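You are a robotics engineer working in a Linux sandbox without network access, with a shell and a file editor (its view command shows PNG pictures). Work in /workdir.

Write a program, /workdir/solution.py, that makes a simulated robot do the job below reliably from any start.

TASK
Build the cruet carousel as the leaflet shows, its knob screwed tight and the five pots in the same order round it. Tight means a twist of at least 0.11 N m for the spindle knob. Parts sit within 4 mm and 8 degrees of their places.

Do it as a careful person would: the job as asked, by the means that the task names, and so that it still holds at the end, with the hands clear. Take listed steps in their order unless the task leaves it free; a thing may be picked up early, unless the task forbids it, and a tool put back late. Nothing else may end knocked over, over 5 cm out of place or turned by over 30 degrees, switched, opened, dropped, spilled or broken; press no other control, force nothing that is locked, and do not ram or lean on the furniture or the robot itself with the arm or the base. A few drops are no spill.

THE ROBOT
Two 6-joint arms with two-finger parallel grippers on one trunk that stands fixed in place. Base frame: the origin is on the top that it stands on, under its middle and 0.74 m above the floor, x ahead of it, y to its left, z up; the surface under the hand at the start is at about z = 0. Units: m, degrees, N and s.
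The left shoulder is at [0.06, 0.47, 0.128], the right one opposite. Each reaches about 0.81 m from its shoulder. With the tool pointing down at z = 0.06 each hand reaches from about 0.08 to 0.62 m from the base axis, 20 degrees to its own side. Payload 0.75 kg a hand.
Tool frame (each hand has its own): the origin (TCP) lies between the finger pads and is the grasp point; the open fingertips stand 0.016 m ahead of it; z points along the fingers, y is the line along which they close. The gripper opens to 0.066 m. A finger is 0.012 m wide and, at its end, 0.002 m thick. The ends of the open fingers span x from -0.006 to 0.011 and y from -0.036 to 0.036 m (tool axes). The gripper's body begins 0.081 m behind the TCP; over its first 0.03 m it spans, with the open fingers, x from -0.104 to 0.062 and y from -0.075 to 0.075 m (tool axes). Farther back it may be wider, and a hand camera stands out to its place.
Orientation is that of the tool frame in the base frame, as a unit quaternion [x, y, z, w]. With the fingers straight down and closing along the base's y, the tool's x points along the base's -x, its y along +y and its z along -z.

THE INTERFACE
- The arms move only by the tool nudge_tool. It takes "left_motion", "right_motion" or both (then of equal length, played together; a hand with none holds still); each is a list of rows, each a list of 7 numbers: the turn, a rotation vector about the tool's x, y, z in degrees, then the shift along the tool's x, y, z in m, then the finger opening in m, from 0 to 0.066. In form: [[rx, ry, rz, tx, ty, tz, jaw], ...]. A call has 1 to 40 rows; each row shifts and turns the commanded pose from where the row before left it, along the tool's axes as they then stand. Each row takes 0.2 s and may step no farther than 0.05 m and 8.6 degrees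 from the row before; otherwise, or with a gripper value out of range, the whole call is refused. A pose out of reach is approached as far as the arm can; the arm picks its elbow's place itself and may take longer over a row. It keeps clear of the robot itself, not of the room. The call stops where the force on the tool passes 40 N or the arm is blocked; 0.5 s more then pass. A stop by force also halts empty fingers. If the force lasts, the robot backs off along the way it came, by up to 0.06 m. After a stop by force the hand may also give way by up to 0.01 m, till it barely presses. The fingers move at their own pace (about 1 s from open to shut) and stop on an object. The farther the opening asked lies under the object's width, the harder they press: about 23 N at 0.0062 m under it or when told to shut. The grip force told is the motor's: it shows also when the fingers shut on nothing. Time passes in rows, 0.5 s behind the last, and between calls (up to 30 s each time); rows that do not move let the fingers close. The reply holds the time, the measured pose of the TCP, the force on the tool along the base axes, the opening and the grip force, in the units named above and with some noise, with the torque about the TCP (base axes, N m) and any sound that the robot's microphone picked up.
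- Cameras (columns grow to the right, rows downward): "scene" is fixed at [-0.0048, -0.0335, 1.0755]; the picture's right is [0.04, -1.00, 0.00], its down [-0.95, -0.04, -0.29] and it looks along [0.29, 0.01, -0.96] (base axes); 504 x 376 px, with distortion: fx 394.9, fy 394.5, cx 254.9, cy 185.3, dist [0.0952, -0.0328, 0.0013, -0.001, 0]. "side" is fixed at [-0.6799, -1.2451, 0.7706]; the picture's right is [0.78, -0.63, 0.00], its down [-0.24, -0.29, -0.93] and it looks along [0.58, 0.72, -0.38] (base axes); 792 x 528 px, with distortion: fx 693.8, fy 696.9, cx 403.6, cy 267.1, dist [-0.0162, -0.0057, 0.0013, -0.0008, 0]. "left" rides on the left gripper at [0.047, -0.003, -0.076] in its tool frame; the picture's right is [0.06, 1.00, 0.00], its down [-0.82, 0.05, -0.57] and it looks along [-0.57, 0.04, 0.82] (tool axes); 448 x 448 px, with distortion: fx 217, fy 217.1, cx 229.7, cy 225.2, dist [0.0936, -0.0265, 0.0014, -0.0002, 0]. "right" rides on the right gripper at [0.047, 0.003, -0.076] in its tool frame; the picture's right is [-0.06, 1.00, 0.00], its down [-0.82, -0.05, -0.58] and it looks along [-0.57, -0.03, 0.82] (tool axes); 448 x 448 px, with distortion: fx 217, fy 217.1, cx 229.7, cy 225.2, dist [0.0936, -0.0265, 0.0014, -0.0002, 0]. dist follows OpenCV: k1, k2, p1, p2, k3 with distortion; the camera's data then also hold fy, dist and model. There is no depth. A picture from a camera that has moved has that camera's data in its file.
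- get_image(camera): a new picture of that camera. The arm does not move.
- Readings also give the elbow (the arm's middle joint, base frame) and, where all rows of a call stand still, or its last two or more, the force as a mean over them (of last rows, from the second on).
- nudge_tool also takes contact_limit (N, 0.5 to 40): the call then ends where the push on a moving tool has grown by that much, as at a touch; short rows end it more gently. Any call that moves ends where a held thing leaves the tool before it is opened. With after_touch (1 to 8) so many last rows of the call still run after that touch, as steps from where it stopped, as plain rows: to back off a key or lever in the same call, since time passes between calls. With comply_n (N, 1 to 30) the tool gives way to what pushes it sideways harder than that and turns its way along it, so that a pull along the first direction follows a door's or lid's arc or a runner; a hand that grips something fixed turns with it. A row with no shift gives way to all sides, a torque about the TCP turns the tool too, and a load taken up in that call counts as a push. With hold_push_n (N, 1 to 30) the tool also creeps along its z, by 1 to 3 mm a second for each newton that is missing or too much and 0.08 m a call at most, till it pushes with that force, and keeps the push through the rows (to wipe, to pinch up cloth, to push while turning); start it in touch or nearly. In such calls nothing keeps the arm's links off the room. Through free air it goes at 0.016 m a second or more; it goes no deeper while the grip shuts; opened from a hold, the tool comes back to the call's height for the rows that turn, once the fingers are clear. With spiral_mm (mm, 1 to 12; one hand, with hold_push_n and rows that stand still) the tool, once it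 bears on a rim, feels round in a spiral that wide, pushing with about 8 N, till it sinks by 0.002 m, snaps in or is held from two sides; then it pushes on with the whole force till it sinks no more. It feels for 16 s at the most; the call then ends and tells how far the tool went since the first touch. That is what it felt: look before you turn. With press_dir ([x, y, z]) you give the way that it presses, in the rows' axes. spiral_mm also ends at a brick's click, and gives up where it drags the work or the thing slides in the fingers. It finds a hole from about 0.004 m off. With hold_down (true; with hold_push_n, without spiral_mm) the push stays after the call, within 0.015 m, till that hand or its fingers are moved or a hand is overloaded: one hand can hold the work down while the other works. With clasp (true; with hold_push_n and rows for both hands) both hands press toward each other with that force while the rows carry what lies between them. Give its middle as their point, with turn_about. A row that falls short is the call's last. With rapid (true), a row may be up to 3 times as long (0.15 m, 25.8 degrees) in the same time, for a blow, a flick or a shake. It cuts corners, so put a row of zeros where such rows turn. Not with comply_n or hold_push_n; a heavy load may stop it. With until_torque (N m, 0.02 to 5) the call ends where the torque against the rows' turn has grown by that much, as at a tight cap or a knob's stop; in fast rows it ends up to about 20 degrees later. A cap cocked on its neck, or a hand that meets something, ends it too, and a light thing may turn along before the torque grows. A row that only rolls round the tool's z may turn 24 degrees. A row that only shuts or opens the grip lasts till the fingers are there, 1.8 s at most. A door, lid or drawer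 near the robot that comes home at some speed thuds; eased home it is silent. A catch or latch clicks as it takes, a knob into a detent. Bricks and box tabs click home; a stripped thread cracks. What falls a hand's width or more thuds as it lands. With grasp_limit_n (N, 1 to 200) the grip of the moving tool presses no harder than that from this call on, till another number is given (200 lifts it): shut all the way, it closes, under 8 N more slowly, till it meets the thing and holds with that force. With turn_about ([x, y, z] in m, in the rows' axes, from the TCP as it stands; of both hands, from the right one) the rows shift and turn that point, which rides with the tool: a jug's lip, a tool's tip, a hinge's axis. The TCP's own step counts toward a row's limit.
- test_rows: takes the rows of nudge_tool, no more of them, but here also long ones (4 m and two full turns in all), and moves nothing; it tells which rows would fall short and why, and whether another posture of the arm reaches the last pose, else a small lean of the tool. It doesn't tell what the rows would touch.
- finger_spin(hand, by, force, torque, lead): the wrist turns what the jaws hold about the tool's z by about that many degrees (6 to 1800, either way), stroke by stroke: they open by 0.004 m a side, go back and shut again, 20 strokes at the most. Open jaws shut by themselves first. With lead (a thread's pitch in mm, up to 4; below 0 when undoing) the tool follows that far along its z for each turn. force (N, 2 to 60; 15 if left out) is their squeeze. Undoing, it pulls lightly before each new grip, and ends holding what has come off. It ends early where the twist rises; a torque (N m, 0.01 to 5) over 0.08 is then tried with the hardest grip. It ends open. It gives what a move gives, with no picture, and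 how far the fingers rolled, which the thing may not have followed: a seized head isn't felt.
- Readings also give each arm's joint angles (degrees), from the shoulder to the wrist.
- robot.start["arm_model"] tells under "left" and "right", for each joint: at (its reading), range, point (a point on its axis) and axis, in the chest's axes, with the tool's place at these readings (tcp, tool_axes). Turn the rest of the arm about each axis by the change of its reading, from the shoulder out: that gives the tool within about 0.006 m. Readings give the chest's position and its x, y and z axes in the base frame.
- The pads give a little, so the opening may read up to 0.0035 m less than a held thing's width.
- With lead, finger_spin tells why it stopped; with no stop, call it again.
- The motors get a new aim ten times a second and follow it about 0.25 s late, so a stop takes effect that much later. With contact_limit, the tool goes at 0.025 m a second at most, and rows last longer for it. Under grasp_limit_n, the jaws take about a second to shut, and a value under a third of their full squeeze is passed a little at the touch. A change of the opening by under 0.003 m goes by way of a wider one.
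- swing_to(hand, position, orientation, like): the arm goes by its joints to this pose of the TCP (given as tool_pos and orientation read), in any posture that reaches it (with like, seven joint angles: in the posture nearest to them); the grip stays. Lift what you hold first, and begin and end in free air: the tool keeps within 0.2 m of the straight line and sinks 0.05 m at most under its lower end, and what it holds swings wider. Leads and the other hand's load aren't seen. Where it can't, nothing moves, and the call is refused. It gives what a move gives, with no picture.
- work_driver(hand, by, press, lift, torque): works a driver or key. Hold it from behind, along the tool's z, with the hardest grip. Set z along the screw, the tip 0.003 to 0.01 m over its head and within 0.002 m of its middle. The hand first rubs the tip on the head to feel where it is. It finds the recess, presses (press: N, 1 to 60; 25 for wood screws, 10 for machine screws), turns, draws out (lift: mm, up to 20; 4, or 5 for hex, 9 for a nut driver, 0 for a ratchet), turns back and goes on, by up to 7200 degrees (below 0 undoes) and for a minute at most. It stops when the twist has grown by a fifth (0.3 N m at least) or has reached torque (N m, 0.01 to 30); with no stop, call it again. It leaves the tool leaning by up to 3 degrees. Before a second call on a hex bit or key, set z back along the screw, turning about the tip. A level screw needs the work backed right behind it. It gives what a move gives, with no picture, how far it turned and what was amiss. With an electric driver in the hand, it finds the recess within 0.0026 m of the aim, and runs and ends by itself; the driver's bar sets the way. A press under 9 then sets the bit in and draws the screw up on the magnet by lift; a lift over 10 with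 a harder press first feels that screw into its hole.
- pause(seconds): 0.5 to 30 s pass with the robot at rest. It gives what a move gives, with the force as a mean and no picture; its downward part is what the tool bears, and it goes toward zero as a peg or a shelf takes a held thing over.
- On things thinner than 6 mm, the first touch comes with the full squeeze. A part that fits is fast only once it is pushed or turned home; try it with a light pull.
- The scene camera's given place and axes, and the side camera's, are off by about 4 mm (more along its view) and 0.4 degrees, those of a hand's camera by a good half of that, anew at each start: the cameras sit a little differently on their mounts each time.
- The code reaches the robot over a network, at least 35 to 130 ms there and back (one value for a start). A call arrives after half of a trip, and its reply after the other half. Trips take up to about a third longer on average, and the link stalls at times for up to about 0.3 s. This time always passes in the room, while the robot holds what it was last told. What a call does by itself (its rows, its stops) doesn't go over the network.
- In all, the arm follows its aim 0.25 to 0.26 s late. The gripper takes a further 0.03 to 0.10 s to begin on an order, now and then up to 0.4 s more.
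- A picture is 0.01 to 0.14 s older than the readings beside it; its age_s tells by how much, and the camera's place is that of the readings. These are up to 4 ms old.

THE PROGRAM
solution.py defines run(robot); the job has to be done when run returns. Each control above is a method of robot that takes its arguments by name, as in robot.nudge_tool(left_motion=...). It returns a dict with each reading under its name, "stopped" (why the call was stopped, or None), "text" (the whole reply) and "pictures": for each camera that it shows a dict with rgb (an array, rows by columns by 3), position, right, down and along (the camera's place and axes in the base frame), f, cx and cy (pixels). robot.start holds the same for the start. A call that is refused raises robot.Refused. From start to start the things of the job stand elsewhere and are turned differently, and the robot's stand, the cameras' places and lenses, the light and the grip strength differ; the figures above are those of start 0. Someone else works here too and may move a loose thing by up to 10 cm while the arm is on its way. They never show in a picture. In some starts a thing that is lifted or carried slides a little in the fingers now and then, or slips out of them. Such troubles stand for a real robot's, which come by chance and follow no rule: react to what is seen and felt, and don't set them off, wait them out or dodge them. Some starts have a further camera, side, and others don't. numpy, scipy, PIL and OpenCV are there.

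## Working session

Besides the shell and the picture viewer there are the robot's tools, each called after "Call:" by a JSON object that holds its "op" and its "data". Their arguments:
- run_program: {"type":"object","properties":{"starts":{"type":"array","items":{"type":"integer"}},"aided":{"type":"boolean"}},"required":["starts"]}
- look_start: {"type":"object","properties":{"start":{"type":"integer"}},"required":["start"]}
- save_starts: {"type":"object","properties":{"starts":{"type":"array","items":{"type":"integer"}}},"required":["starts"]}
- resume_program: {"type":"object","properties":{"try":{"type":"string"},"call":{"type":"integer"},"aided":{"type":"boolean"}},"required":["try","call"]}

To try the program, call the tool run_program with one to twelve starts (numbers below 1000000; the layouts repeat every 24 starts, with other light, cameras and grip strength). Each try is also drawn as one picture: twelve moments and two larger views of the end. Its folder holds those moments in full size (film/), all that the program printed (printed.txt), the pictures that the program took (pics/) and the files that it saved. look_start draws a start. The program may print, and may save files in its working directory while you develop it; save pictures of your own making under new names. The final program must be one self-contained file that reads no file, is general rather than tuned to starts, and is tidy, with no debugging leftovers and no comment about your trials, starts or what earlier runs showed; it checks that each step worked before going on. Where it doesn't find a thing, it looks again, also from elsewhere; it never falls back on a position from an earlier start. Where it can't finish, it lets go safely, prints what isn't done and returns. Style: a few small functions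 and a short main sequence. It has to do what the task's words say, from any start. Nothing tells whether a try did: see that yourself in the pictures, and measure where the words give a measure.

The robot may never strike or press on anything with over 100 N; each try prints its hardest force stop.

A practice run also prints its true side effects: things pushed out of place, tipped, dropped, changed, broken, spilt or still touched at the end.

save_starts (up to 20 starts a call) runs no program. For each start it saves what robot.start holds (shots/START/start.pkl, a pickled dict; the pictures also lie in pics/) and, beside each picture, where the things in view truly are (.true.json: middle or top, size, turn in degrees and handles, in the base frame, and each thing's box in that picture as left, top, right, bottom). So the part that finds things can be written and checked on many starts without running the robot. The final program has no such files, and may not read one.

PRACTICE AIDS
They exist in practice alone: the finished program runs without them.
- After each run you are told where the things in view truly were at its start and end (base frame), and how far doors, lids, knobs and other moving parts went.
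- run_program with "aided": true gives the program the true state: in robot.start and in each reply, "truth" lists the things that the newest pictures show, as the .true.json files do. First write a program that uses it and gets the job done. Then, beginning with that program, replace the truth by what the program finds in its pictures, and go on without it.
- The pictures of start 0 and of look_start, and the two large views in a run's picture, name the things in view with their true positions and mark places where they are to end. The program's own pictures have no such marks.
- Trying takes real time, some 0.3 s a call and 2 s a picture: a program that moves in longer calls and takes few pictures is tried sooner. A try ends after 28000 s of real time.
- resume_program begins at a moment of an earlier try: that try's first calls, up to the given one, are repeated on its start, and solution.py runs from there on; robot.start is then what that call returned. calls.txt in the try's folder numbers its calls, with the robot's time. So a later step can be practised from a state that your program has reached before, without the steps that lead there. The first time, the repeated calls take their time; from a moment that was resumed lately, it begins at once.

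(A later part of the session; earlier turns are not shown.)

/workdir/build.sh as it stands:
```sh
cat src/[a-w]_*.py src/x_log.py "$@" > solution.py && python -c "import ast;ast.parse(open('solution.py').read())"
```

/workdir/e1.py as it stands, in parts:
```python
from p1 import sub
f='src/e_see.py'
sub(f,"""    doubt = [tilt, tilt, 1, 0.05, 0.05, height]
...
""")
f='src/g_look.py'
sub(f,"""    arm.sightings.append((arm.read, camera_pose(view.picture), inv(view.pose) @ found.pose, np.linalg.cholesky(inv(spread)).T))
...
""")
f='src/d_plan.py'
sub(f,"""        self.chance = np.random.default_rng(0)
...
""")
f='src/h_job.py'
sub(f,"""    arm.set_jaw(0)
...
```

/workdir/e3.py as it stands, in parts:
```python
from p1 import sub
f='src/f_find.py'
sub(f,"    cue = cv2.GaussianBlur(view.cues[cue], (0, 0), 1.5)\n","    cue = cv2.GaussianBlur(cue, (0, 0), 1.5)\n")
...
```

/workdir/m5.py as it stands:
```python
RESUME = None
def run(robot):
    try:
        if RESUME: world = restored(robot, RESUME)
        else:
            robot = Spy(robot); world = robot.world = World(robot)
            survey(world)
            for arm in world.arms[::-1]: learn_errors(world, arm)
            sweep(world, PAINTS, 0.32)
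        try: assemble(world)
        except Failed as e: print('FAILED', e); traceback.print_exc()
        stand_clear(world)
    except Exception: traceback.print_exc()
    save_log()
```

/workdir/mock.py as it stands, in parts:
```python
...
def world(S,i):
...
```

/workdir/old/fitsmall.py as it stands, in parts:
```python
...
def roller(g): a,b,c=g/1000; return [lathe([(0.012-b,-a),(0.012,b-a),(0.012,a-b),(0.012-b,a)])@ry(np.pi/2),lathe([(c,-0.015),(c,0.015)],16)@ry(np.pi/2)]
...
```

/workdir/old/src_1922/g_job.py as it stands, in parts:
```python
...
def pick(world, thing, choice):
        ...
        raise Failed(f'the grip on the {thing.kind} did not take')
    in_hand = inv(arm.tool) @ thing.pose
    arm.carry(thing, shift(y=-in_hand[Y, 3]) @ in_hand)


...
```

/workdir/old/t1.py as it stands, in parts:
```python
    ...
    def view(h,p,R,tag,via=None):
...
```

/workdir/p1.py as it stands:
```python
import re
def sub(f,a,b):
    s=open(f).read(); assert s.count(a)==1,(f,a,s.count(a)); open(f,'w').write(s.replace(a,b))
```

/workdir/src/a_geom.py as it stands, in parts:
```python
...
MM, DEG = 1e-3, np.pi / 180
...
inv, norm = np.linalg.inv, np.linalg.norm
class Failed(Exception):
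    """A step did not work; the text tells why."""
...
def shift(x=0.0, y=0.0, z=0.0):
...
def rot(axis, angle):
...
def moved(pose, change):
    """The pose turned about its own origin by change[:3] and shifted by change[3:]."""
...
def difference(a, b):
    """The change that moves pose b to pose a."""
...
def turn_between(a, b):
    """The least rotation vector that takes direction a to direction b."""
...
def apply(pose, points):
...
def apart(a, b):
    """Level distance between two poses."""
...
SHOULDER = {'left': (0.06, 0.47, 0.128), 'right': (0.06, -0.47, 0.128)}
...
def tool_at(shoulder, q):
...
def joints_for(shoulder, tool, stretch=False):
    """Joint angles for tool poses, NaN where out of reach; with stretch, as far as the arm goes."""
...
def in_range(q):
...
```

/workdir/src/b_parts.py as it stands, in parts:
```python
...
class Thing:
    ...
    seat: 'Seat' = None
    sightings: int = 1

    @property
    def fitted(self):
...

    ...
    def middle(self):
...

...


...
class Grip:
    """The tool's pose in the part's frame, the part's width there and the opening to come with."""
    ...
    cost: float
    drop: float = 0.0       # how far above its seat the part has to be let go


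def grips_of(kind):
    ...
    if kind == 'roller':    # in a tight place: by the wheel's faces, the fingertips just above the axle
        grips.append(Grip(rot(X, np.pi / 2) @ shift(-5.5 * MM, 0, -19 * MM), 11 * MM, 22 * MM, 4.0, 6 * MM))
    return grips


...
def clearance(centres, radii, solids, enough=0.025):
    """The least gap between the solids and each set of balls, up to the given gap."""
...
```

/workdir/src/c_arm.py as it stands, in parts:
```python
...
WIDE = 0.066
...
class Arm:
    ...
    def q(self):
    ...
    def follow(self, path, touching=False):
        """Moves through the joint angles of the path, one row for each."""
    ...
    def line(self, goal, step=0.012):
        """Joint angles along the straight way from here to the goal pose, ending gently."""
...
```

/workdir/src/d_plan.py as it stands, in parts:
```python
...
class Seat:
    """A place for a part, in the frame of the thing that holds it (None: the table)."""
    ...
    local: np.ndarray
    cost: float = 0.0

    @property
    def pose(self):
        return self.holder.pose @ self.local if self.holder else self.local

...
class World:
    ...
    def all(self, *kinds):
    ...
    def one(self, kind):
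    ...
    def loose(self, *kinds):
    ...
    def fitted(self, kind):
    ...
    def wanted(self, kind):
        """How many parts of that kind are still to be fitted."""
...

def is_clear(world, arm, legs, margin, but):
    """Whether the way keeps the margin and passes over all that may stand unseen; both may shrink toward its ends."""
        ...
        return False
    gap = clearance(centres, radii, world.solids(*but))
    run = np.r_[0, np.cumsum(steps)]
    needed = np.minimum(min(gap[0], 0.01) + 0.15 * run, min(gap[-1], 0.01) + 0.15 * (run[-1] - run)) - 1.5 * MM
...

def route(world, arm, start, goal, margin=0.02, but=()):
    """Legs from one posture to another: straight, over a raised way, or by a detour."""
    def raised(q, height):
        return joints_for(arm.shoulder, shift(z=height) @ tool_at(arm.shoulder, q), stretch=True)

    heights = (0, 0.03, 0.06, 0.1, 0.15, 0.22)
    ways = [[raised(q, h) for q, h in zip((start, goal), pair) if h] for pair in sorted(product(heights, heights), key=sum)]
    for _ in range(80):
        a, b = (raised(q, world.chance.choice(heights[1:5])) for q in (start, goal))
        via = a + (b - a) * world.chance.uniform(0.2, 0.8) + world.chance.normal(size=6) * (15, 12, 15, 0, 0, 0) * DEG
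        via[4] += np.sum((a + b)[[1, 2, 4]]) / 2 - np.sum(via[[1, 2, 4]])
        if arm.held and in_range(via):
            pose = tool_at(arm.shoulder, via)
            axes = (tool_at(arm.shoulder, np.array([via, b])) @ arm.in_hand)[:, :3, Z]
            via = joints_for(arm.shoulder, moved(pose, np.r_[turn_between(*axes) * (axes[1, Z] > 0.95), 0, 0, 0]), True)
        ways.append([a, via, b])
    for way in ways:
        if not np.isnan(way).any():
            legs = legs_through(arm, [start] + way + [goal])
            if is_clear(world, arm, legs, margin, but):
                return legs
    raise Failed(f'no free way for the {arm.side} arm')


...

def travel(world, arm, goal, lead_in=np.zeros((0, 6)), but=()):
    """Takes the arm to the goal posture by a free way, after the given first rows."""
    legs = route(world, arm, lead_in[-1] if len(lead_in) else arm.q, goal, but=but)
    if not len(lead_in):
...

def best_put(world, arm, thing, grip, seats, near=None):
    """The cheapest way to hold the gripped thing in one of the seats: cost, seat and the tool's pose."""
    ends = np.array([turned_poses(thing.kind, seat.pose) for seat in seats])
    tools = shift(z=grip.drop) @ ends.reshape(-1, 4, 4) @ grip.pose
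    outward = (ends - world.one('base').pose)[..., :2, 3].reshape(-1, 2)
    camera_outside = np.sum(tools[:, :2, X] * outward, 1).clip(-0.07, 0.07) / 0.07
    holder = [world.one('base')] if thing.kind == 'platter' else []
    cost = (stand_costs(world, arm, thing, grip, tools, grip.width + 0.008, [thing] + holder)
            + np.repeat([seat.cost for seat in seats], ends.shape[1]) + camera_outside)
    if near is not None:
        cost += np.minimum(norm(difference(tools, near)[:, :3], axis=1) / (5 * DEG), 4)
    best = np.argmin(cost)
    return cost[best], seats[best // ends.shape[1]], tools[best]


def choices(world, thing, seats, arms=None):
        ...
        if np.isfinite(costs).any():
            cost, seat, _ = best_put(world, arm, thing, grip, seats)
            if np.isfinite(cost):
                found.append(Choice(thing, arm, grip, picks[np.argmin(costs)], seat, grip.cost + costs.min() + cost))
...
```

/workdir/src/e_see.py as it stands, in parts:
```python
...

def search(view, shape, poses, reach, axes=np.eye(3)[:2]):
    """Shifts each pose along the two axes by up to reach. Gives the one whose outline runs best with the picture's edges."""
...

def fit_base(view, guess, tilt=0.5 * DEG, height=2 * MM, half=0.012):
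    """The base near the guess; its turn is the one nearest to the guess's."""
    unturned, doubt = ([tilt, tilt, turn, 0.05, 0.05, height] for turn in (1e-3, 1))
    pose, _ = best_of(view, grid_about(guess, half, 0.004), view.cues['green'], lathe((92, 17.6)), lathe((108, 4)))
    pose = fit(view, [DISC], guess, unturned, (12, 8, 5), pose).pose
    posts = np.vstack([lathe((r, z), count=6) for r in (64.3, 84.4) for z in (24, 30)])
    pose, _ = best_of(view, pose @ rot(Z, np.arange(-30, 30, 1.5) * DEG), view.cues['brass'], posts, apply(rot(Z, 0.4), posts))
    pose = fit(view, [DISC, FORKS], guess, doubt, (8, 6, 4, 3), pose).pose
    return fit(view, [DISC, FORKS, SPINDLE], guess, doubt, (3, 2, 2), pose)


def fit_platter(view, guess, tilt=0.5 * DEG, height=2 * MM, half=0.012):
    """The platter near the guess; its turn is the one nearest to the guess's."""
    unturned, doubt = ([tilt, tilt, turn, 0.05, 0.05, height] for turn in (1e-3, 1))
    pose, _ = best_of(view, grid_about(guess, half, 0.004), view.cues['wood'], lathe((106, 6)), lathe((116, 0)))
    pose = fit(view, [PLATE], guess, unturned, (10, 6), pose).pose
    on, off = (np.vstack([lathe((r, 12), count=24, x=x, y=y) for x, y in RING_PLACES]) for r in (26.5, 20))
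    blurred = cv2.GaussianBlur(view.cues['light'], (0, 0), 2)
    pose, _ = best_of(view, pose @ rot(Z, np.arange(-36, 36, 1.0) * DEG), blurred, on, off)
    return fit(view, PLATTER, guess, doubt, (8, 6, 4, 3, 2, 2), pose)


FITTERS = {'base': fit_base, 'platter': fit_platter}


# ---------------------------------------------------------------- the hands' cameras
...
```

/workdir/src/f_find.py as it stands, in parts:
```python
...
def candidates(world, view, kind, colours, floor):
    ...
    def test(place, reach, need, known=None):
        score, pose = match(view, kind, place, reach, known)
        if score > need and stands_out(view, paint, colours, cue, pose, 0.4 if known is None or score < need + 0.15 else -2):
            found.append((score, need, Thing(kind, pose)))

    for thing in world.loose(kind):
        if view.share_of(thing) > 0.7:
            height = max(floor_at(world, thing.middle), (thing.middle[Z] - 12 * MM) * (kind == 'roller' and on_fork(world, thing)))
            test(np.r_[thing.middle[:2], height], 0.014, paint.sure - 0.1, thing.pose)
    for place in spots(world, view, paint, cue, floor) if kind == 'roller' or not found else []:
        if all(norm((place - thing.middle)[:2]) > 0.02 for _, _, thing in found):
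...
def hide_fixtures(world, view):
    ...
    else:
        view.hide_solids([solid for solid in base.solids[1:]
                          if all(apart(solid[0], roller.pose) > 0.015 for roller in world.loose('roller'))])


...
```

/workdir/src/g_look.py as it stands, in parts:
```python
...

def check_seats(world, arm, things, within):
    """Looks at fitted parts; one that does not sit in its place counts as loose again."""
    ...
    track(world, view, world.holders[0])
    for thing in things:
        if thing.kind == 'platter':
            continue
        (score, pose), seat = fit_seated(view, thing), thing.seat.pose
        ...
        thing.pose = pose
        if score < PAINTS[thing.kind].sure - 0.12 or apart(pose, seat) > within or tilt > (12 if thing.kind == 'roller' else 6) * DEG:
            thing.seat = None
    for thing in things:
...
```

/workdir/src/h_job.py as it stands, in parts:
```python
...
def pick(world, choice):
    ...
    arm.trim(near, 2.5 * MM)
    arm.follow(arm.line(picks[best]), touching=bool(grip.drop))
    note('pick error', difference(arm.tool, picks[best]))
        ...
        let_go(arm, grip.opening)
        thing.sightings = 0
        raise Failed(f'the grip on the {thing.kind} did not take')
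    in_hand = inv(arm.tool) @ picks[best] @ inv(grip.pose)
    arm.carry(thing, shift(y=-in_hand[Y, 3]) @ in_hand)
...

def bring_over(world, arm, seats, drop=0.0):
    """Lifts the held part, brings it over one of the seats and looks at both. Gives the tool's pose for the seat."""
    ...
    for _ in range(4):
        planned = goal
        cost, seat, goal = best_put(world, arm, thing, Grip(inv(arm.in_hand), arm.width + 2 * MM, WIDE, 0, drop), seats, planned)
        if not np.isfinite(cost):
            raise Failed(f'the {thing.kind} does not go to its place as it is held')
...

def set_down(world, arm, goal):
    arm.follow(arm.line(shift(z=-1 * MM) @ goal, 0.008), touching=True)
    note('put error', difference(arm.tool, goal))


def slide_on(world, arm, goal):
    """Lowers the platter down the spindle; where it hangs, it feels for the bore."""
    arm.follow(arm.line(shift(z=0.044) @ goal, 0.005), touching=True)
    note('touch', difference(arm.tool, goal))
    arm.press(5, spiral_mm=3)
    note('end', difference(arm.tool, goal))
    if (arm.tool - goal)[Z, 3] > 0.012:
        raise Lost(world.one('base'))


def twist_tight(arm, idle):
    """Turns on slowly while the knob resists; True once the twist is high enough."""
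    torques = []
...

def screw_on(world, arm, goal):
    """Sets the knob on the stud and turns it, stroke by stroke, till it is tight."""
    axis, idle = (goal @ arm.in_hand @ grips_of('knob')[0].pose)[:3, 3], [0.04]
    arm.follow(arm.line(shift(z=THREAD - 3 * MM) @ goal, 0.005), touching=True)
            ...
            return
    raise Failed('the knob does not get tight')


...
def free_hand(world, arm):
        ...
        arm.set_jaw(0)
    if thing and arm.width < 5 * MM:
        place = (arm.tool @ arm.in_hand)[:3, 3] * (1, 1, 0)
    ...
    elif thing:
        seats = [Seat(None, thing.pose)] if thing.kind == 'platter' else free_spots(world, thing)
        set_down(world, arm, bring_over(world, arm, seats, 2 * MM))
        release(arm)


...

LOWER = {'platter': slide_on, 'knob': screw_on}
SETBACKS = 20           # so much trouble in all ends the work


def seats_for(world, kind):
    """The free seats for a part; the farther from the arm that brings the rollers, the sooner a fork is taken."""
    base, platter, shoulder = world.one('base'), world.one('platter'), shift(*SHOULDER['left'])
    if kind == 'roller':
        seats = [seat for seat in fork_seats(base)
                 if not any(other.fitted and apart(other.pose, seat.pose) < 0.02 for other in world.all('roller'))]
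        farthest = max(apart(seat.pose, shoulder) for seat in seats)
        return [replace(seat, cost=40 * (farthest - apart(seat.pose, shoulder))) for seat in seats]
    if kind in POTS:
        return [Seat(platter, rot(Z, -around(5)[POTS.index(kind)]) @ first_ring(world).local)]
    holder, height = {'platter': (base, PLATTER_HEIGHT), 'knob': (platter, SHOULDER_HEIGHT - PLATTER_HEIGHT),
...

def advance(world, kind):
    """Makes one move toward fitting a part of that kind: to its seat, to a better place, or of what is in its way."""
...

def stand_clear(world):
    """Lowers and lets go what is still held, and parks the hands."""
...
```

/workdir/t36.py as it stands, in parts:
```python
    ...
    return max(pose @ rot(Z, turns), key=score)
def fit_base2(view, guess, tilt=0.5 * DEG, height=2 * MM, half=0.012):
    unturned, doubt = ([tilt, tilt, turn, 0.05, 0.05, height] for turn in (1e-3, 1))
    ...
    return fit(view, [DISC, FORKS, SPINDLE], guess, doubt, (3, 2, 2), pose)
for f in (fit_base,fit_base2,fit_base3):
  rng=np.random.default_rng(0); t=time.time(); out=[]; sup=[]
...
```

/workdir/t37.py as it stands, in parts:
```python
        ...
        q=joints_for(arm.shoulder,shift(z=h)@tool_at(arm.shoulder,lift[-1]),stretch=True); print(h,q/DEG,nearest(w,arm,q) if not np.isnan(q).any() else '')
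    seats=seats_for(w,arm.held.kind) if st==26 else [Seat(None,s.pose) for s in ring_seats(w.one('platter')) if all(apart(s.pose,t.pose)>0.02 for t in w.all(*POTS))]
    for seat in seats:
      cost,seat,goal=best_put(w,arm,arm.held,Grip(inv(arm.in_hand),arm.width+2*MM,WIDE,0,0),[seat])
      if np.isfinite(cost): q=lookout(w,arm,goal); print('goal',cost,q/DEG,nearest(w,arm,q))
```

```bash
cd /workdir && cat > e4.py <<'E'
from p1 import sub
f='src/e_see.py'
s=open(f).read()
a=s.index('def fit_base('); b=s.index('FITTERS =')
s=s[:a]+'''def fit_base(view, guess, tilt=0.5 * DEG, height=2 * MM, half=0.012):
    """The base near the guess; its turn is the one nearest to the guess's."""
    unturned, doubt = ([tilt, tilt, turn, 0.05, 0.05, height] for turn in (1e-3, 1))
    pose, _ = best_of(view, grid_about(guess, half, 0.004), view.cues['green'], lathe((92, 17.6)), lathe((108, 4)))
    pose = fit(view, [DISC], guess, unturned, (12, 8, 5), pose).pose
    posts = np.vstack([lathe((r, z), count=6) for r in (64.3, 84.4) for z in (24, 30)])
    on, off = (apply(rot(Z, np.array(turns) * DEG), posts).reshape(-1, 3) for turns in ((-3.5, 0, 3.5), (-10, 10)))
    shiny = cv2.GaussianBlur(view.cues['brass'] + view.cues['light'] / 2, (0, 0), 2)
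    turned, _ = best_of(view, pose @ rot(Z, np.arange(-30, 30) * DEG), shiny, on, off)
    pose = best_fit(view, [DISC, FORKS], guess, doubt, (8, 6, 4, 3), [pose, turned]).pose
    return fit(view, [DISC, FORKS, SPINDLE], guess, doubt, (3, 2, 2), pose)


def fit_platter(view, guess, tilt=0.5 * DEG, height=2 * MM, half=0.012):
    """The platter near the guess; its turn is the one nearest to the guess's."""
    unturned, doubt = ([tilt, tilt, turn, 0.05, 0.05, height] for turn in (1e-3, 1))
    pose, _ = best_of(view, grid_about(guess, half, 0.004), view.cues['wood'], lathe((106, 6)), lathe((116, 0)))
    pose = fit(view, [PLATE], guess, unturned, (10, 6), pose).pose
    on, off = (np.vstack([lathe((r, 12), count=24, x=x, y=y) for x, y in RING_PLACES]) for r in (26.5, 20))
    blurred = cv2.GaussianBlur(view.cues['light'], (0, 0), 2)
    turned, _ = best_of(view, pose @ rot(Z, np.arange(-36, 36) * DEG), blurred, on, off)
    return best_fit(view, PLATTER, guess, doubt, (8, 6, 4, 3, 2, 2), [guess, pose, turned])


'''+s[b:]
open(f,'w').write(s)
sub(f,'''def search(view, shape''','''def best_fit(view, layers, prior, doubt, reaches, starts):
    return max((fit(view, layers, prior, doubt, reaches, start) for start in starts), key=lambda found: found.support)


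def search(view, shape''')

f='src/b_parts.py'
sub(f,"    sightings: int = 1\n","    sightings: int = 1\n    troubles: int = 0\n")
sub(f,"    drop: float = 0.0       # how far above its seat the part has to be let go\n","")
sub(f,"22 * MM, 4.0, 6 * MM))","22 * MM, 4.0))")

f='src/d_plan.py'
sub(f,'''def route(world, arm, start, goal, margin=0.02, but=()):
    """Legs from one posture to another: straight, over a raised way, or by a detour."""
    def raised(q, height):
        return joints_for(arm.shoulder, shift(z=height) @ tool_at(arm.shoulder, q), stretch=True)

    heights = (0, 0.03, 0.06, 0.1, 0.15, 0.22)
    ways = [[raised(q, h) for q, h in zip((start, goal), pair) if h] for pair in sorted(product(heights, heights), key=sum)]
    for _ in range(80):
        a, b = (raised(q, world.chance.choice(heights[1:5])) for q in (start, goal))
        via = a + (b - a) * world.chance.uniform(0.2, 0.8) + world.chance.normal(size=6) * (15, 12, 15, 0, 0, 0) * DEG
        via[4] += np.sum((a + b)[[1, 2, 4]]) / 2 - np.sum(via[[1, 2, 4]])
        if arm.held and in_range(via):
            pose = tool_at(arm.shoulder, via)
            axes = (tool_at(arm.shoulder, np.array([via, b])) @ arm.in_hand)[:, :3, Z]
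            via = joints_for(arm.shoulder, moved(pose, np.r_[turn_between(*axes) * (axes[1, Z] > 0.95), 0, 0, 0]), True)
        ways.append([a, via, b])
    for way in ways:
        if not np.isnan(way).any():
            legs = legs_through(arm, [start] + way + [goal])
            if is_clear(world, arm, legs, margin, but):
                return legs
    raise Failed(f'no free way for the {arm.side} arm')
''','''def ways_between(world, arm, start, goal):
    """Waypoints to try: none, then ever higher ones over both ends, then random detours."""
    def raised(q, height, outward):
        step = height * np.r_[outward * np.cos(q[0]), outward * np.sin(q[0]), 1]
        return joints_for(arm.shoulder, shift(*step) @ tool_at(arm.shoulder, q), stretch=True)

    heights, chance = (0, 0.03, 0.06, 0.1, 0.15, 0.22), world.chance
    for pair, outward in product(sorted(product(heights, heights), key=sum), (0, 0.8)):
        yield [raised(q, height, outward) for q, height in zip((start, goal), pair) if height]
    for _ in range(120):
        a, b = (raised(q, chance.uniform(0.02, 0.18), chance.uniform(-0.6, 1.1)) for q in (start, goal))
        via = a + (b - a) * chance.uniform(0.2, 0.8) + chance.normal(size=6) * (15, 12, 15, 0, 0, 0) * DEG
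        via[4] += np.sum((a + b)[[1, 2, 4]]) / 2 - np.sum(via[[1, 2, 4]])
        if arm.held and in_range(via):
            pose = tool_at(arm.shoulder, via)
            axes = (tool_at(arm.shoulder, np.array([via, b])) @ arm.in_hand)[:, :3, Z]
            via = joints_for(arm.shoulder, moved(pose, np.r_[turn_between(*axes) * (axes[1, Z] > 0.95), 0, 0, 0]), True)
        yield [a, via, b]


def route(world, arm, start, goal):
    """The legs of a free way from one posture to another."""
    for margin in (0.02, 0.01):
        for way in ways_between(world, arm, start, goal):
            if not np.isnan(way).any():
                legs = legs_through(arm, [start] + way + [goal])
                if is_clear(world, arm, legs, margin):
                    return legs
    raise Failed(f'no free way for the {arm.side} arm')
''')
sub(f,"def is_clear(world, arm, legs, margin, but):","def is_clear(world, arm, legs, margin):")
sub(f,"    gap = clearance(centres, radii, world.solids(*but))\n    run","    gap = clearance(centres, radii, world.solids())\n    run")
sub(f,"lead_in=np.zeros((0, 6)), but=()):","lead_in=np.zeros((0, 6))):")
sub(f,"arm.q, goal, but=but)","arm.q, goal)")
sub(f,'''    """The cheapest way to hold the gripped thing in one of the seats: cost, seat and the tool's pose."""
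    ends = np.array([turned_poses(thing.kind, seat.pose) for seat in seats])
    tools = shift(z=grip.drop) @ ends.reshape(-1, 4, 4) @ grip.pose
    outward = (ends - world.one('base').pose)[..., :2, 3].reshape(-1, 2)
    camera_outside = np.sum(tools[:, :2, X] * outward, 1).clip(-0.07, 0.07) / 0.07
    holder = [world.one('base')] if thing.kind == 'platter' else []
    cost = (stand_costs(world, arm, thing, grip, tools, grip.width + 0.008, [thing] + holder)
            + np.repeat([seat.cost for seat in seats], ends.shape[1]) + camera_outside)
    if near is not None:
        cost += np.minimum(norm(difference(tools, near)[:, :3], axis=1) / (5 * DEG), 4)
    best = np.argmin(cost)
    return cost[best], seats[best // ends.shape[1]], tools[best]
''','''    """The cheapest way to hold the gripped thing in one of the seats, or just above: cost, seat and the tool's pose."""
    ends = np.array([turned_poses(thing.kind, seat.pose) for seat in seats])
    tools = ends.reshape(-1, 4, 4) @ grip.pose
    outward = (ends - world.one('base').pose)[..., :2, 3].reshape(-1, 2)
    camera_outside = np.sum(tools[:, :2, X] * outward, 1).clip(-0.07, 0.07) / 0.07
    cost = np.repeat([seat.cost for seat in seats], ends.shape[1]) + camera_outside
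    if near is not None:
        cost += np.minimum(norm(difference(tools, near)[:, :3], axis=1) / (5 * DEG), 4)
    but, best = [thing] + [world.one('base')] * (thing.kind == 'platter'), (np.inf, seats[0], tools[0])
    for drop in (0, 3, 6) if near is not None or grip.width < 0.02 else (0,):
        if best[0] > cost.min() + 3 + drop:
            raised = shift(z=drop * MM) @ tools
            total = cost + drop + stand_costs(world, arm, thing, grip, raised, grip.width + 0.008, but)
            i = np.argmin(total)
            best = min(best, (total[i], seats[i // ends.shape[1]], raised[i]), key=lambda entry: entry[0])
    return best
''')
sub(f,'''def best_put(world, arm, thing, grip, seats, near=None):''','''def best_put(world, arm, thing, grip, seats, drops, near=None):''')
sub(f,"for drop in (0, 3, 6) if near is not None or grip.width < 0.02 else (0,):","for drop in drops:")
sub(f,"            cost, seat, _ = best_put(world, arm, thing, grip, seats)\n","            costs += thing.troubles * world.chance.uniform(0, 1.5, len(costs))\n            cost, seat, _ = best_put(world, arm, thing, grip, seats, grip.drops)\n")
f='src/b_parts.py'
sub(f,"    cost: float\n\n\ndef grips_of","    cost: float\n    drops: tuple = (0,)     # how many mm above its seat the part may be let go\n\n\ndef grips_of")
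sub(f,"22 * MM, 4.0))","22 * MM, 2.0, (0, 6)))")
f='src/d_plan.py'
sub(f,"seats, drops, near=None):","seats, near=None):")
sub(f,"for drop in drops:","for drop in grip.drops:")
sub(f,"grip, seats, grip.drops)","grip, seats)")

f='src/f_find.py'
sub(f,"""        view.hide_solids([solid for solid in base.solids[1:]
                          if all(apart(solid[0], roller.pose) > 0.015 for roller in world.loose('roller'))])
""","""        view.hide_solids(base.solids[1:2])
        for seat, side in product(fork_seats(base), (-10, 10)):
            if all(apart(seat.pose, roller.pose) > 0.025 for roller in world.loose('roller')):
                view.hide(apply(seat.pose, prism(-7.5, 14, *product((-7.3, 7.3), (side - 2.7, side + 2.7)))), 1)
""")
sub(f,"""            found.append((score, need, Thing(kind, pose)))
""","""            found.append((score, need, Thing(kind, pose)))
            return True
        return False
""")
sub(f,"""            test(np.r_[thing.middle[:2], height], 0.014, paint.sure - 0.1, thing.pose)
""","""            place = np.r_[thing.middle[:2], height]
            if not test(place, 0.014, paint.sure - 0.1, thing.pose) and norm(place - view.pose[:3, 3]) < 0.25:
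                test(place, 0.04, paint.sure, thing.pose)
""")
sub(f,"0.4 if known is None or score < need + 0.15 else -2)","0.4 if known is None or score < paint.sure + 0.05 else -2)")

f='src/g_look.py'
sub(f,"""    for thing in things:
        if not thing.fitted:
            raise""","""    if world.wanted('roller'):
        scan(world, view)
    for thing in things:
        if not thing.fitted:
            raise""")
sub(f,'def check_seats(world, arm, things, within):','def check_seats(world, arm, things):')
sub(f,"""        if score < PAINTS[thing.kind].sure - 0.12 or apart(pose, seat) > within or tilt > (12 if thing.kind == 'roller' else 6) * DEG:
""","""        within, tilted = (4 * MM, 12 * DEG) if thing.kind == 'roller' else (5 * MM, 5.5 * DEG)
        if score < PAINTS[thing.kind].sure - 0.12 or apart(pose, seat) > within or tilt > tilted:
""")

f='src/h_job.py'
sub(f,"arm.follow(arm.line(picks[best]), touching=bool(grip.drop))","arm.follow(arm.line(picks[best]), touching=True)")
sub(f,"        thing.sightings = 0\n","")
sub(f,"inv(arm.tool) @ picks[best] @ inv(grip.pose)","inv(arm.tool) @ thing.pose")
sub(f,"def bring_over(world, arm, seats, drop=0.0):","def bring_over(world, arm, seats):")
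sub(f,"""        planned = goal
        cost, seat, goal = best_put(world, arm, thing, Grip(inv(arm.in_hand), arm.width + 2 * MM, WIDE, 0, drop), seats, planned)
""","""        planned, grip = goal, Grip(inv(arm.in_hand), arm.width + 2 * MM, WIDE, 0, (0, 3, 6, 9))
        cost, seat, goal = best_put(world, arm, thing, grip, seats, planned)
""")
sub(f,'''def set_down(world, arm, goal):
    arm.follow(arm.line(shift(z=-1 * MM) @ goal, 0.008), touching=True)
    note('put error', difference(arm.tool, goal))
''','''def set_down(world, arm, goal):
    """Lowers the held part; gives by how much it stays too high."""
    arm.follow(arm.line(shift(z=-1 * MM) @ goal, 0.008), touching=True)
    note('put error', difference(arm.tool, goal))
    if (arm.tool - goal)[Z, 3] > 3 * MM:
        arm.follow(arm.line(shift(z=-3 * MM) @ goal, 0.004), touching=True)
        note('put again', difference(arm.tool, goal))
    return (arm.tool - goal)[Z, 3]


def put(world, arm, seats):
    """Takes the held part to one of the seats and lets it go; where it does not go down, it is aimed anew."""
    for allowed in (3.5 * MM, 3.5 * MM, 7 * MM):
        if set_down(world, arm, bring_over(world, arm, seats)) < allowed:
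            return release(arm)
    raise Failed(f'the {arm.held.kind} does not go down into its place')
''')
sub(f,'''def slide_on(world, arm, goal):
    """Lowers the platter down the spindle; where it hangs, it feels for the bore."""
''','''def slide_on(world, arm, seats):
    """Lowers the platter down the spindle; where it hangs, it feels for the bore."""
    goal = bring_over(world, arm, seats)
''')
sub(f,"""        raise Lost(world.one('base'))
""","""        raise Lost(world.one('base'))
    release(arm)
""")
sub(f,'''def screw_on(world, arm, goal):
    """Sets the knob on the stud and turns it, stroke by stroke, till it is tight."""
''','''def screw_on(world, arm, seats):
    """Sets the knob on the stud and turns it, stroke by stroke, till it is tight."""
    goal = bring_over(world, arm, seats)
''')
sub(f,"""            return
    raise Failed('the knob does not get tight')""","""            return release(arm)
    raise Failed('the knob does not get tight')""")
sub(f,"""        seats = [Seat(None, thing.pose)] if thing.kind == 'platter' else free_spots(world, thing)
        set_down(world, arm, bring_over(world, arm, seats, 2 * MM))
        release(arm)
""","""        put(world, arm, [Seat(None, thing.pose)] + ([] if thing.kind == 'platter' else free_spots(world, thing)))
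""")
sub(f,"SETBACKS = 20 ","SETBACKS = 30 ")
sub(f,'''def seats_for(world, kind):''','''def seats_for(world, thing):''')
sub(f,"""    base, platter, shoulder = world.one('base'), world.one('platter'), shift(*SHOULDER['left'])
""","""    kind, base, platter, shoulder = thing.kind, world.one('base'), world.one('platter'), shift(*SHOULDER['left'])
""")
sub(f,"""        seats = [seat for seat in fork_seats(base)
                 if not any(other.fitted and apart(other.pose, seat.pose) < 0.02 for other in world.all('roller'))]
        farthest = max(apart(seat.pose, shoulder) for seat in seats)
""","""        seats = [seat for seat in fork_seats(base)
                 if not any(other is not thing and apart(other.pose, seat.pose) < 0.03 for other in world.all('roller'))]
        if not seats:
            raise Failed('no fork is free')
        farthest = max(apart(seat.pose, shoulder) for seat in seats)
""")
s=open(f).read()
a=s.index('def advance('); b=s.index('def stand_clear')
s=s[:a]+'''def next_part(world, kind):
    """The loose part of that kind to work on: one that lies on the base, else one that is surely there."""
    if not world.loose(kind):
        search_for(world, kind)
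    return min(world.loose(kind), key=lambda thing: (
        thing.troubles, apart(thing.pose, world.one('base').pose) > 0.1, -min(thing.sightings, 2), thing.pose[Y, 3]))


def advance(world, thing):
    """Makes one move toward fitting the part: to its seat, to a better place, or of what is in its way."""
    if thing.troubles:
        confirm(world, look_at(world, world.nearest_arm(thing.middle), thing.middle, 0.24), thing)
    rough = next_move(world, thing, seats_for(world, thing))
    if thing.kind == 'platter':
        check_seats(world, rough.arm, [roller for roller in world.all('roller') if roller.fitted])
    near = joints_for(rough.arm.shoulder, rough.pick)
    confirm(world, look_at(world, rough.arm, rough.thing.middle, 0.26 if thing.kind == 'platter' else 0.19, near), rough.thing)
    seats = seats_for(world, thing)
    choice = next_move(world, thing, seats)
    note('choice', choice.thing.kind, choice.arm.side, choice.cost, choice.grip.width, np.arccos(-choice.pick[Z, Z]) / DEG, choice.seat in seats)
    if (choice.arm, choice.thing) != (rough.arm, rough.thing):
        return
    pick(world, choice)
    if choice.seat not in seats:
        return put(world, choice.arm, [choice.seat])
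    FITTING.get(thing.kind, put)(world, choice.arm, [choice.seat])
    thing.seat, thing.pose = choice.seat, choice.seat.pose
    check_seats(world, choice.arm, [thing])
    if not world.wanted(thing.kind):
        world.things = [other for other in world.things if other not in world.loose(thing.kind)]


STEPS = 'roller', 'platter', 'knob', 'vinegar', 'soy', 'pepper', 'salt', 'chilli', 'lid'


def assemble(world):
    """Works on the first step that is not done, till a last look shows that all are."""
    setbacks, lost = 0, None
    for _ in range(100):
        to_do, thing = [kind for kind in STEPS if world.wanted(kind)], None
        checkpoint(world, '%d_%s' % (Spy.calls, (to_do + ['end'])[0]))
        try:
            for arm in world.arms:
                free_hand(world, arm)
            if lost:
                refind(world, lost)
                lost = None
            if not to_do:
                return check_seats(world, world.arms[0], [world.fitted(kind) for kind in STEPS[2:] if kind != 'chilli'])
            thing = next_part(world, to_do[0])
            advance(world, thing)
        except Failed as trouble:
            note('TROUBLE', trouble)
            setbacks, lost = setbacks + 1, getattr(trouble, 'thing', lost)
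            if thing:
                thing.troubles += 1
            if setbacks > SETBACKS:
                raise
    raise Failed('the work does not get on')


'''+s[b:]
s=s.replace("LOWER = {","FITTING = {")
open(f,'w').write(s)
E
python e4.py && sed -i 's/def fit_base2/def fit_base2/; s/for f in (fit_base,fit_base2,fit_base3)/for f in (fit_base,)/' t36.py && python t36.py && python t39.py roller 20:119:117,141,170 && sed -i 's/seats_for(w,arm.held.kind)/seats_for(w,arm.held)/; s/WIDE,0,0)/WIDE,0)/; s/print(.goal.,cost,q\/DEG,nearest(w,arm,q))/print("goal",cost,len(route(w,arm,lift[-1],q)))/' t37.py && python t37.py | grep goal
```

```text
fit_base ['25:76 -0.9 0.18', '25:92 -7.4 0.77', '25:94 -18.7 0.40', '25:163 -12.2 0.37', '25:252 -1.2 0.40', '25:256 -1.2 0.48', '25:260 -0.3 0.40', '25:264 2.9 0.52', '25:268 -0.7 0.43', '25:272 4.3 0.45', '25:276 0.6 0.43', '25:280 2.8 0.48', '25:284 2.3 0.40', '24:139 -1.4 0.21', '24:181 -0.3 0.60', '26:49 0.9 0.18'] 0.7402405959980515 23.615487575531006
117 known [109.09  -0.59  17.71] share 1.00 score 0.30 False True
117 spot [ 231.   -228.      5.03] 0.32 False
117 spot [ 183. -186.    0.] 0.21 True
141 known [355.48  15.82  31.88] share 1.00 score 0.57 True True
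141 spot [354.   12.   17.6] 0.56 True
141 spot [ 360.   -141.      5.03] 0.13 False
141 spot [312.   81.   17.6] 0.20 False
170 spot [354.   15.   17.6] 0.52 True
170 spot [411.  12.   0.] 0.36 False
goal 0.9661555234405247 3
goal 10.805842247588856 3
goal 6.215398555692069 3
goal 15.970436398752277 3
```

```bash
cd /workdir && cat > e5.py <<'E'
from p1 import sub
f='src/e_see.py'
sub(f,'''    return max((fit(view, layers, prior, doubt, reaches, start) for start in starts), key=lambda found: found.support)
''','''    """The fit from the first start, unless another does clearly better."""
    fits = [fit(view, layers, prior, doubt, reaches, start) for start in starts]
    return max(fits, key=lambda found: found.support + 0.04 * (found is fits[0]))
''')
f='src/h_job.py'
sub(f,"""        raise Lost(world.one('base'))
""","""        arm.follow(arm.line(shift(z=hover_height('platter')) @ goal, 0.008))
        raise Lost(world.one('base'))
""")
sub(f,"""            return release(arm)
    raise Failed('the knob does not get tight')""","""            return release(arm)
    release(arm)
    raise Failed('the knob does not get tight')""")
sub(f,"if thing and arm.width < 5 * MM:","if thing and arm.width < min(grip.width for grip in grips_of(thing.kind)) - 7 * MM:")
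sub(f,"""        put(world, arm, [Seat(None, thing.pose)] + ([] if thing.kind == 'platter' else free_spots(world, thing)))
""","""        back = [Seat(None, thing.pose)] * int(apart(thing.pose, world.one('base').pose) > 0.14)
        put(world, arm, back if thing.kind == 'platter' else back + free_spots(world, thing))
""")
E
python e5.py && sh build.sh m5.py
```

```text
(no output)
```

Call:
{"op": "run_program", "data": {"starts": [26,28,29,30], "aided": true}}

```text
start 26: the program ran to its end; ended at 10639 s after 5709 calls; force stops 0; side effects: none; picture: runs/021_start26/film.png
truly, at the start (base frame, m): cruet stand base middle [0.3, -0.052, 0.051], turned -90.0 degrees; roller middle [0.095, 0.266, 0.012], turned 101.0 degrees; roller middle [0.369, 0.202, 0.017], turned 94.0 degrees; roller middle [0.186, 0.273, 0.017], turned 130.0 degrees; roller middle [0.269, 0.373, 0.017], turned 84.0 degrees; roller middle [0.279, 0.131, 0.017], turned 114.0 degrees; roller middle [0.456, 0.026, 0.012], turned 158.0 degrees; cruet platter middle [0.361, -0.325, 0.028], turned -90.0 degrees; soy cruet middle [0.368, 0.302, 0.048], turned 25.0 degrees; vinegar cruet middle [0.253, 0.433, 0.043], turned 84.0 degrees; salt shaker middle [0.429, 0.187, 0.037], turned 37.0 degrees; pepper shaker middle [0.619, 0.268, 0.032], turned 166.0 degrees; chilli pot middle [0.124, -0.007, 0.023], turned 51.0 degrees; chilli pot lid middle [0.114, -0.189, 0.014], turned 2.0 degrees; spindle knob middle [0.11, -0.118, 0.014], turned -67.0 degrees; roller tray middle [0.321, 0.245, 0.013], turned -90.0 degrees
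truly, at the end (base frame, m): cruet stand base middle [0.294, -0.051, 0.051], turned -88.0 degrees; roller middle [0.291, 0.022, 0.032], turned -88.0 degrees; roller middle [0.229, -0.017, 0.032], turned -28.0 degrees; roller middle [0.297, -0.125, 0.032], turned 92.0 degrees; roller middle [0.36, -0.086, 0.032], turned 152.0 degrees; roller middle [0.357, -0.012, 0.032], turned -147.0 degrees; roller middle [0.231, -0.091, 0.032], turned -148.0 degrees; cruet platter middle [0.294, -0.052, 0.067], turned -56.0 degrees; soy cruet middle [0.368, 0.303, 0.048], turned 25.0 degrees; vinegar cruet middle [0.253, 0.433, 0.043], turned 84.0 degrees; salt shaker middle [0.428, 0.187, 0.037], turned 37.0 degrees; pepper shaker middle [0.619, 0.268, 0.032], turned 166.0 degrees; chilli pot middle [0.124, -0.007, 0.023], turned 51.0 degrees; chilli pot lid middle [0.114, -0.189, 0.014], turned 2.0 degrees; spindle knob middle [0.294, -0.051, 0.107], turned 86.0 degrees; platter tray middle [0.321, -0.325, 0.006], turned -90.0 degrees
FAILED no loose knob was found
Traceback (most recent call last):
  File "solution.py", line 2018, in run
    try: assemble(world)
         ~~~~~~~~^^^^^^^
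  File "solution.py", line 1936, in assemble
    thing = next_part(world, to_do[0])
  File "solution.py", line 1890, in next_part
    search_for(world, kind)
    ~~~~~~~~~~^^^^^^^^^^^^^
  File "solution.py", line 1625, in search_for
    raise Failed(f'no loose {kind} was found')
<run_path>.Failed: no loose knob was found

start 28: the program ran to its end; ended at 836 s after 373 calls; force stops 0; side effects: none; picture: runs/021_start28/film.png
truly, at the start (base frame, m): cruet stand base middle [0.367, 0.069, 0.051], turned -86.0 degrees; roller middle [0.32, 0.443, 0.017], turned -61.0 degrees; roller middle [0.216, 0.04, 0.012], turned 98.0 degrees; roller middle [0.099, 0.189, 0.012], turned -126.0 degrees; roller middle [0.333, 0.378, 0.017], turned 26.0 degrees; roller middle [0.192, 0.1, 0.012], turned 151.0 degrees; roller middle [0.361, 0.281, 0.017], turned 11.0 degrees; cruet platter middle [0.361, -0.225, 0.028], turned -90.0 degrees; soy cruet middle [0.405, 0.36, 0.048], turned -92.0 degrees; vinegar cruet middle [0.247, 0.325, 0.048], turned -11.0 degrees; salt shaker middle [0.581, 0.326, 0.032], turned 84.0 degrees; pepper shaker middle [0.314, 0.534, 0.032], turned 10.0 degrees; chilli pot middle [0.115, 0.015, 0.023], turned 109.0 degrees; chilli pot lid middle [0.045, -0.208, 0.014], turned 32.0 degrees; spindle knob middle [0.196, 0.168, 0.014], turned 86.0 degrees; roller tray middle [0.321, 0.345, 0.013], turned -90.0 degrees
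truly, at the end (base frame, m): cruet stand base middle [0.368, 0.069, 0.051], turned -84.0 degrees; roller middle [0.301, 0.1, 0.032], turned 156.0 degrees; roller middle [0.361, 0.143, 0.032], turned -85.0 degrees; roller middle [0.309, 0.027, 0.032], turned -144.0 degrees; roller middle [0.429, 0.112, 0.032], turned -144.0 degrees; roller middle [0.376, -0.004, 0.032], turned 96.0 degrees; roller middle [0.436, 0.039, 0.032], turned -24.0 degrees; cruet platter middle [0.369, 0.069, 0.067], turned -80.0 degrees; soy cruet middle [0.402, 0.004, 0.093], turned -142.0 degrees; vinegar cruet middle [0.443, 0.082, 0.093], turned -18.0 degrees; salt shaker middle [0.318, 0.015, 0.082], turned -123.0 degrees; pepper shaker middle [0.303, 0.101, 0.082], turned 165.0 degrees; chilli pot middle [0.378, 0.142, 0.073], turned -121.0 degrees; chilli pot lid middle [0.378, 0.141, 0.103], turned -175.0 degrees; spindle knob middle [0.368, 0.069, 0.105], turned 96.0 degrees; roller tray middle [0.321, 0.345, 0.013], turned -90.0 degrees

start 29: the program ran to its end; ended at 1204 s after 495 calls; force stops 1, the hardest at 44 N; side effects: none; picture: runs/021_start29/film.png
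truly, at the start (base frame, m): cruet stand base middle [0.318, -0.013, 0.051], turned -90.0 degrees; roller middle [0.597, 0.234, 0.012], turned 73.0 degrees; roller middle [0.252, 0.198, 0.017], turned 144.0 degrees; roller middle [0.128, 0.074, 0.012], turned -113.0 degrees; roller middle [0.432, 0.119, 0.012], turned -173.0 degrees; roller middle [0.475, 0.457, 0.012], turned -31.0 degrees; roller middle [0.181, -0.044, 0.012], turned 106.0 degrees; cruet platter middle [0.361, -0.275, 0.028], turned -90.0 degrees; soy cruet middle [0.243, 0.334, 0.048], turned -42.0 degrees; vinegar cruet middle [0.422, 0.23, 0.048], turned 84.0 degrees; salt shaker middle [0.305, 0.51, 0.032], turned -7.0 degrees; pepper shaker middle [-0.016, 0.272, 0.032], turned 107.0 degrees; chilli pot middle [0.319, 0.272, 0.028], turned 101.0 degrees; chilli pot lid middle [0.115, -0.127, 0.014], turned 118.0 degrees; spindle knob middle [0.192, -0.317, 0.019], turned -151.0 degrees; roller tray middle [0.321, 0.295, 0.013], turned -90.0 degrees
truly, at the end (base frame, m): cruet stand base middle [0.315, -0.016, 0.051], turned -88.0 degrees; roller middle [0.313, 0.057, 0.032], turned 92.0 degrees; roller middle [0.249, 0.019, 0.032], turned 152.0 degrees; roller middle [0.318, -0.089, 0.032], turned 92.0 degrees; roller middle [0.254, -0.055, 0.032], turned -147.0 degrees; roller middle [0.378, 0.024, 0.032], turned 32.0 degrees; roller middle [0.381, -0.05, 0.032], turned -28.0 degrees; cruet platter middle [0.316, -0.016, 0.067], turned -50.0 degrees; soy cruet middle [0.298, -0.088, 0.093], turned -26.0 degrees; vinegar cruet middle [0.378, -0.054, 0.093], turned 73.0 degrees; salt shaker middle [0.243, -0.021, 0.082], turned -120.0 degrees; pepper shaker middle [0.288, 0.052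, 0.086], turned -70.0 degrees; chilli pot middle [0.373, 0.03, 0.073], turned -156.0 degrees; chilli pot lid middle [0.373, 0.029, 0.103], turned -148.0 degrees; spindle knob middle [0.315, -0.016, 0.105], turned -101.0 degrees

start 30: the program ran to its end; ended at 879 s after 368 calls; force stops 0; side effects: none; picture: runs/021_start30/film.png
truly, at the start (base frame, m): cruet stand base middle [0.288, -0.025, 0.051], turned -87.0 degrees; roller middle [0.343, 0.456, 0.012], turned 38.0 degrees; roller middle [0.101, 0.027, 0.012], turned -71.0 degrees; roller middle [0.455, 0.086, 0.012], turned -131.0 degrees; roller middle [0.413, 0.435, 0.012], turned -176.0 degrees; roller middle [0.177, 0.195, 0.017], turned 112.0 degrees; roller middle [0.028, 0.196, 0.012], turned 43.0 degrees; cruet platter middle [0.361, -0.325, 0.028], turned -90.0 degrees; soy cruet middle [0.661, 0.257, 0.043], turned -174.0 degrees; vinegar cruet middle [0.391, 0.329, 0.048], turned 8.0 degrees; salt shaker middle [0.537, 0.278, 0.032], turned -5.0 degrees; pepper shaker middle [0.249, 0.292, 0.037], turned -136.0 degrees; chilli pot middle [0.428, 0.16, 0.028], turned 118.0 degrees; chilli pot lid middle [0.091, -0.265, 0.014], turned 26.0 degrees; spindle knob middle [0.203, -0.366, 0.019], turned -17.0 degrees; cruet carousel leaflet middle [0.596, -0.092, 0.133], turned -88.0 degrees
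truly, at the end (base frame, m): cruet stand base middle [0.216, -0.053, 0.051], turned -89.0 degrees; roller middle [0.215, 0.022, 0.032], turned -89.0 degrees; roller middle [0.282, -0.089, 0.032], turned 152.0 degrees; roller middle [0.279, -0.015, 0.032], turned 32.0 degrees; roller middle [0.152, -0.018, 0.032], turned -29.0 degrees; roller middle [0.218, -0.126, 0.032], turned -89.0 degrees; roller middle [0.154, -0.091, 0.032], turned 31.0 degrees; cruet platter middle [0.216, -0.053, 0.067], turned -54.0 degrees; soy cruet middle [0.192, -0.123, 0.093], turned 133.0 degrees; vinegar cruet middle [0.277, -0.097, 0.093], turned -9.0 degrees; salt shaker middle [0.143, -0.053, 0.082], turned 173.0 degrees; pepper shaker middle [0.194, 0.017, 0.082], turned -30.0 degrees; chilli pot middle [0.276, -0.01, 0.073], turned -160.0 degrees; chilli pot lid middle [0.276, -0.011, 0.103], turned -5.0 degrees; spindle knob middle [0.216, -0.053, 0.108], turned 55.0 degrees; platter tray middle [0.321, -0.325, 0.006], turned -90.0 degrees
```

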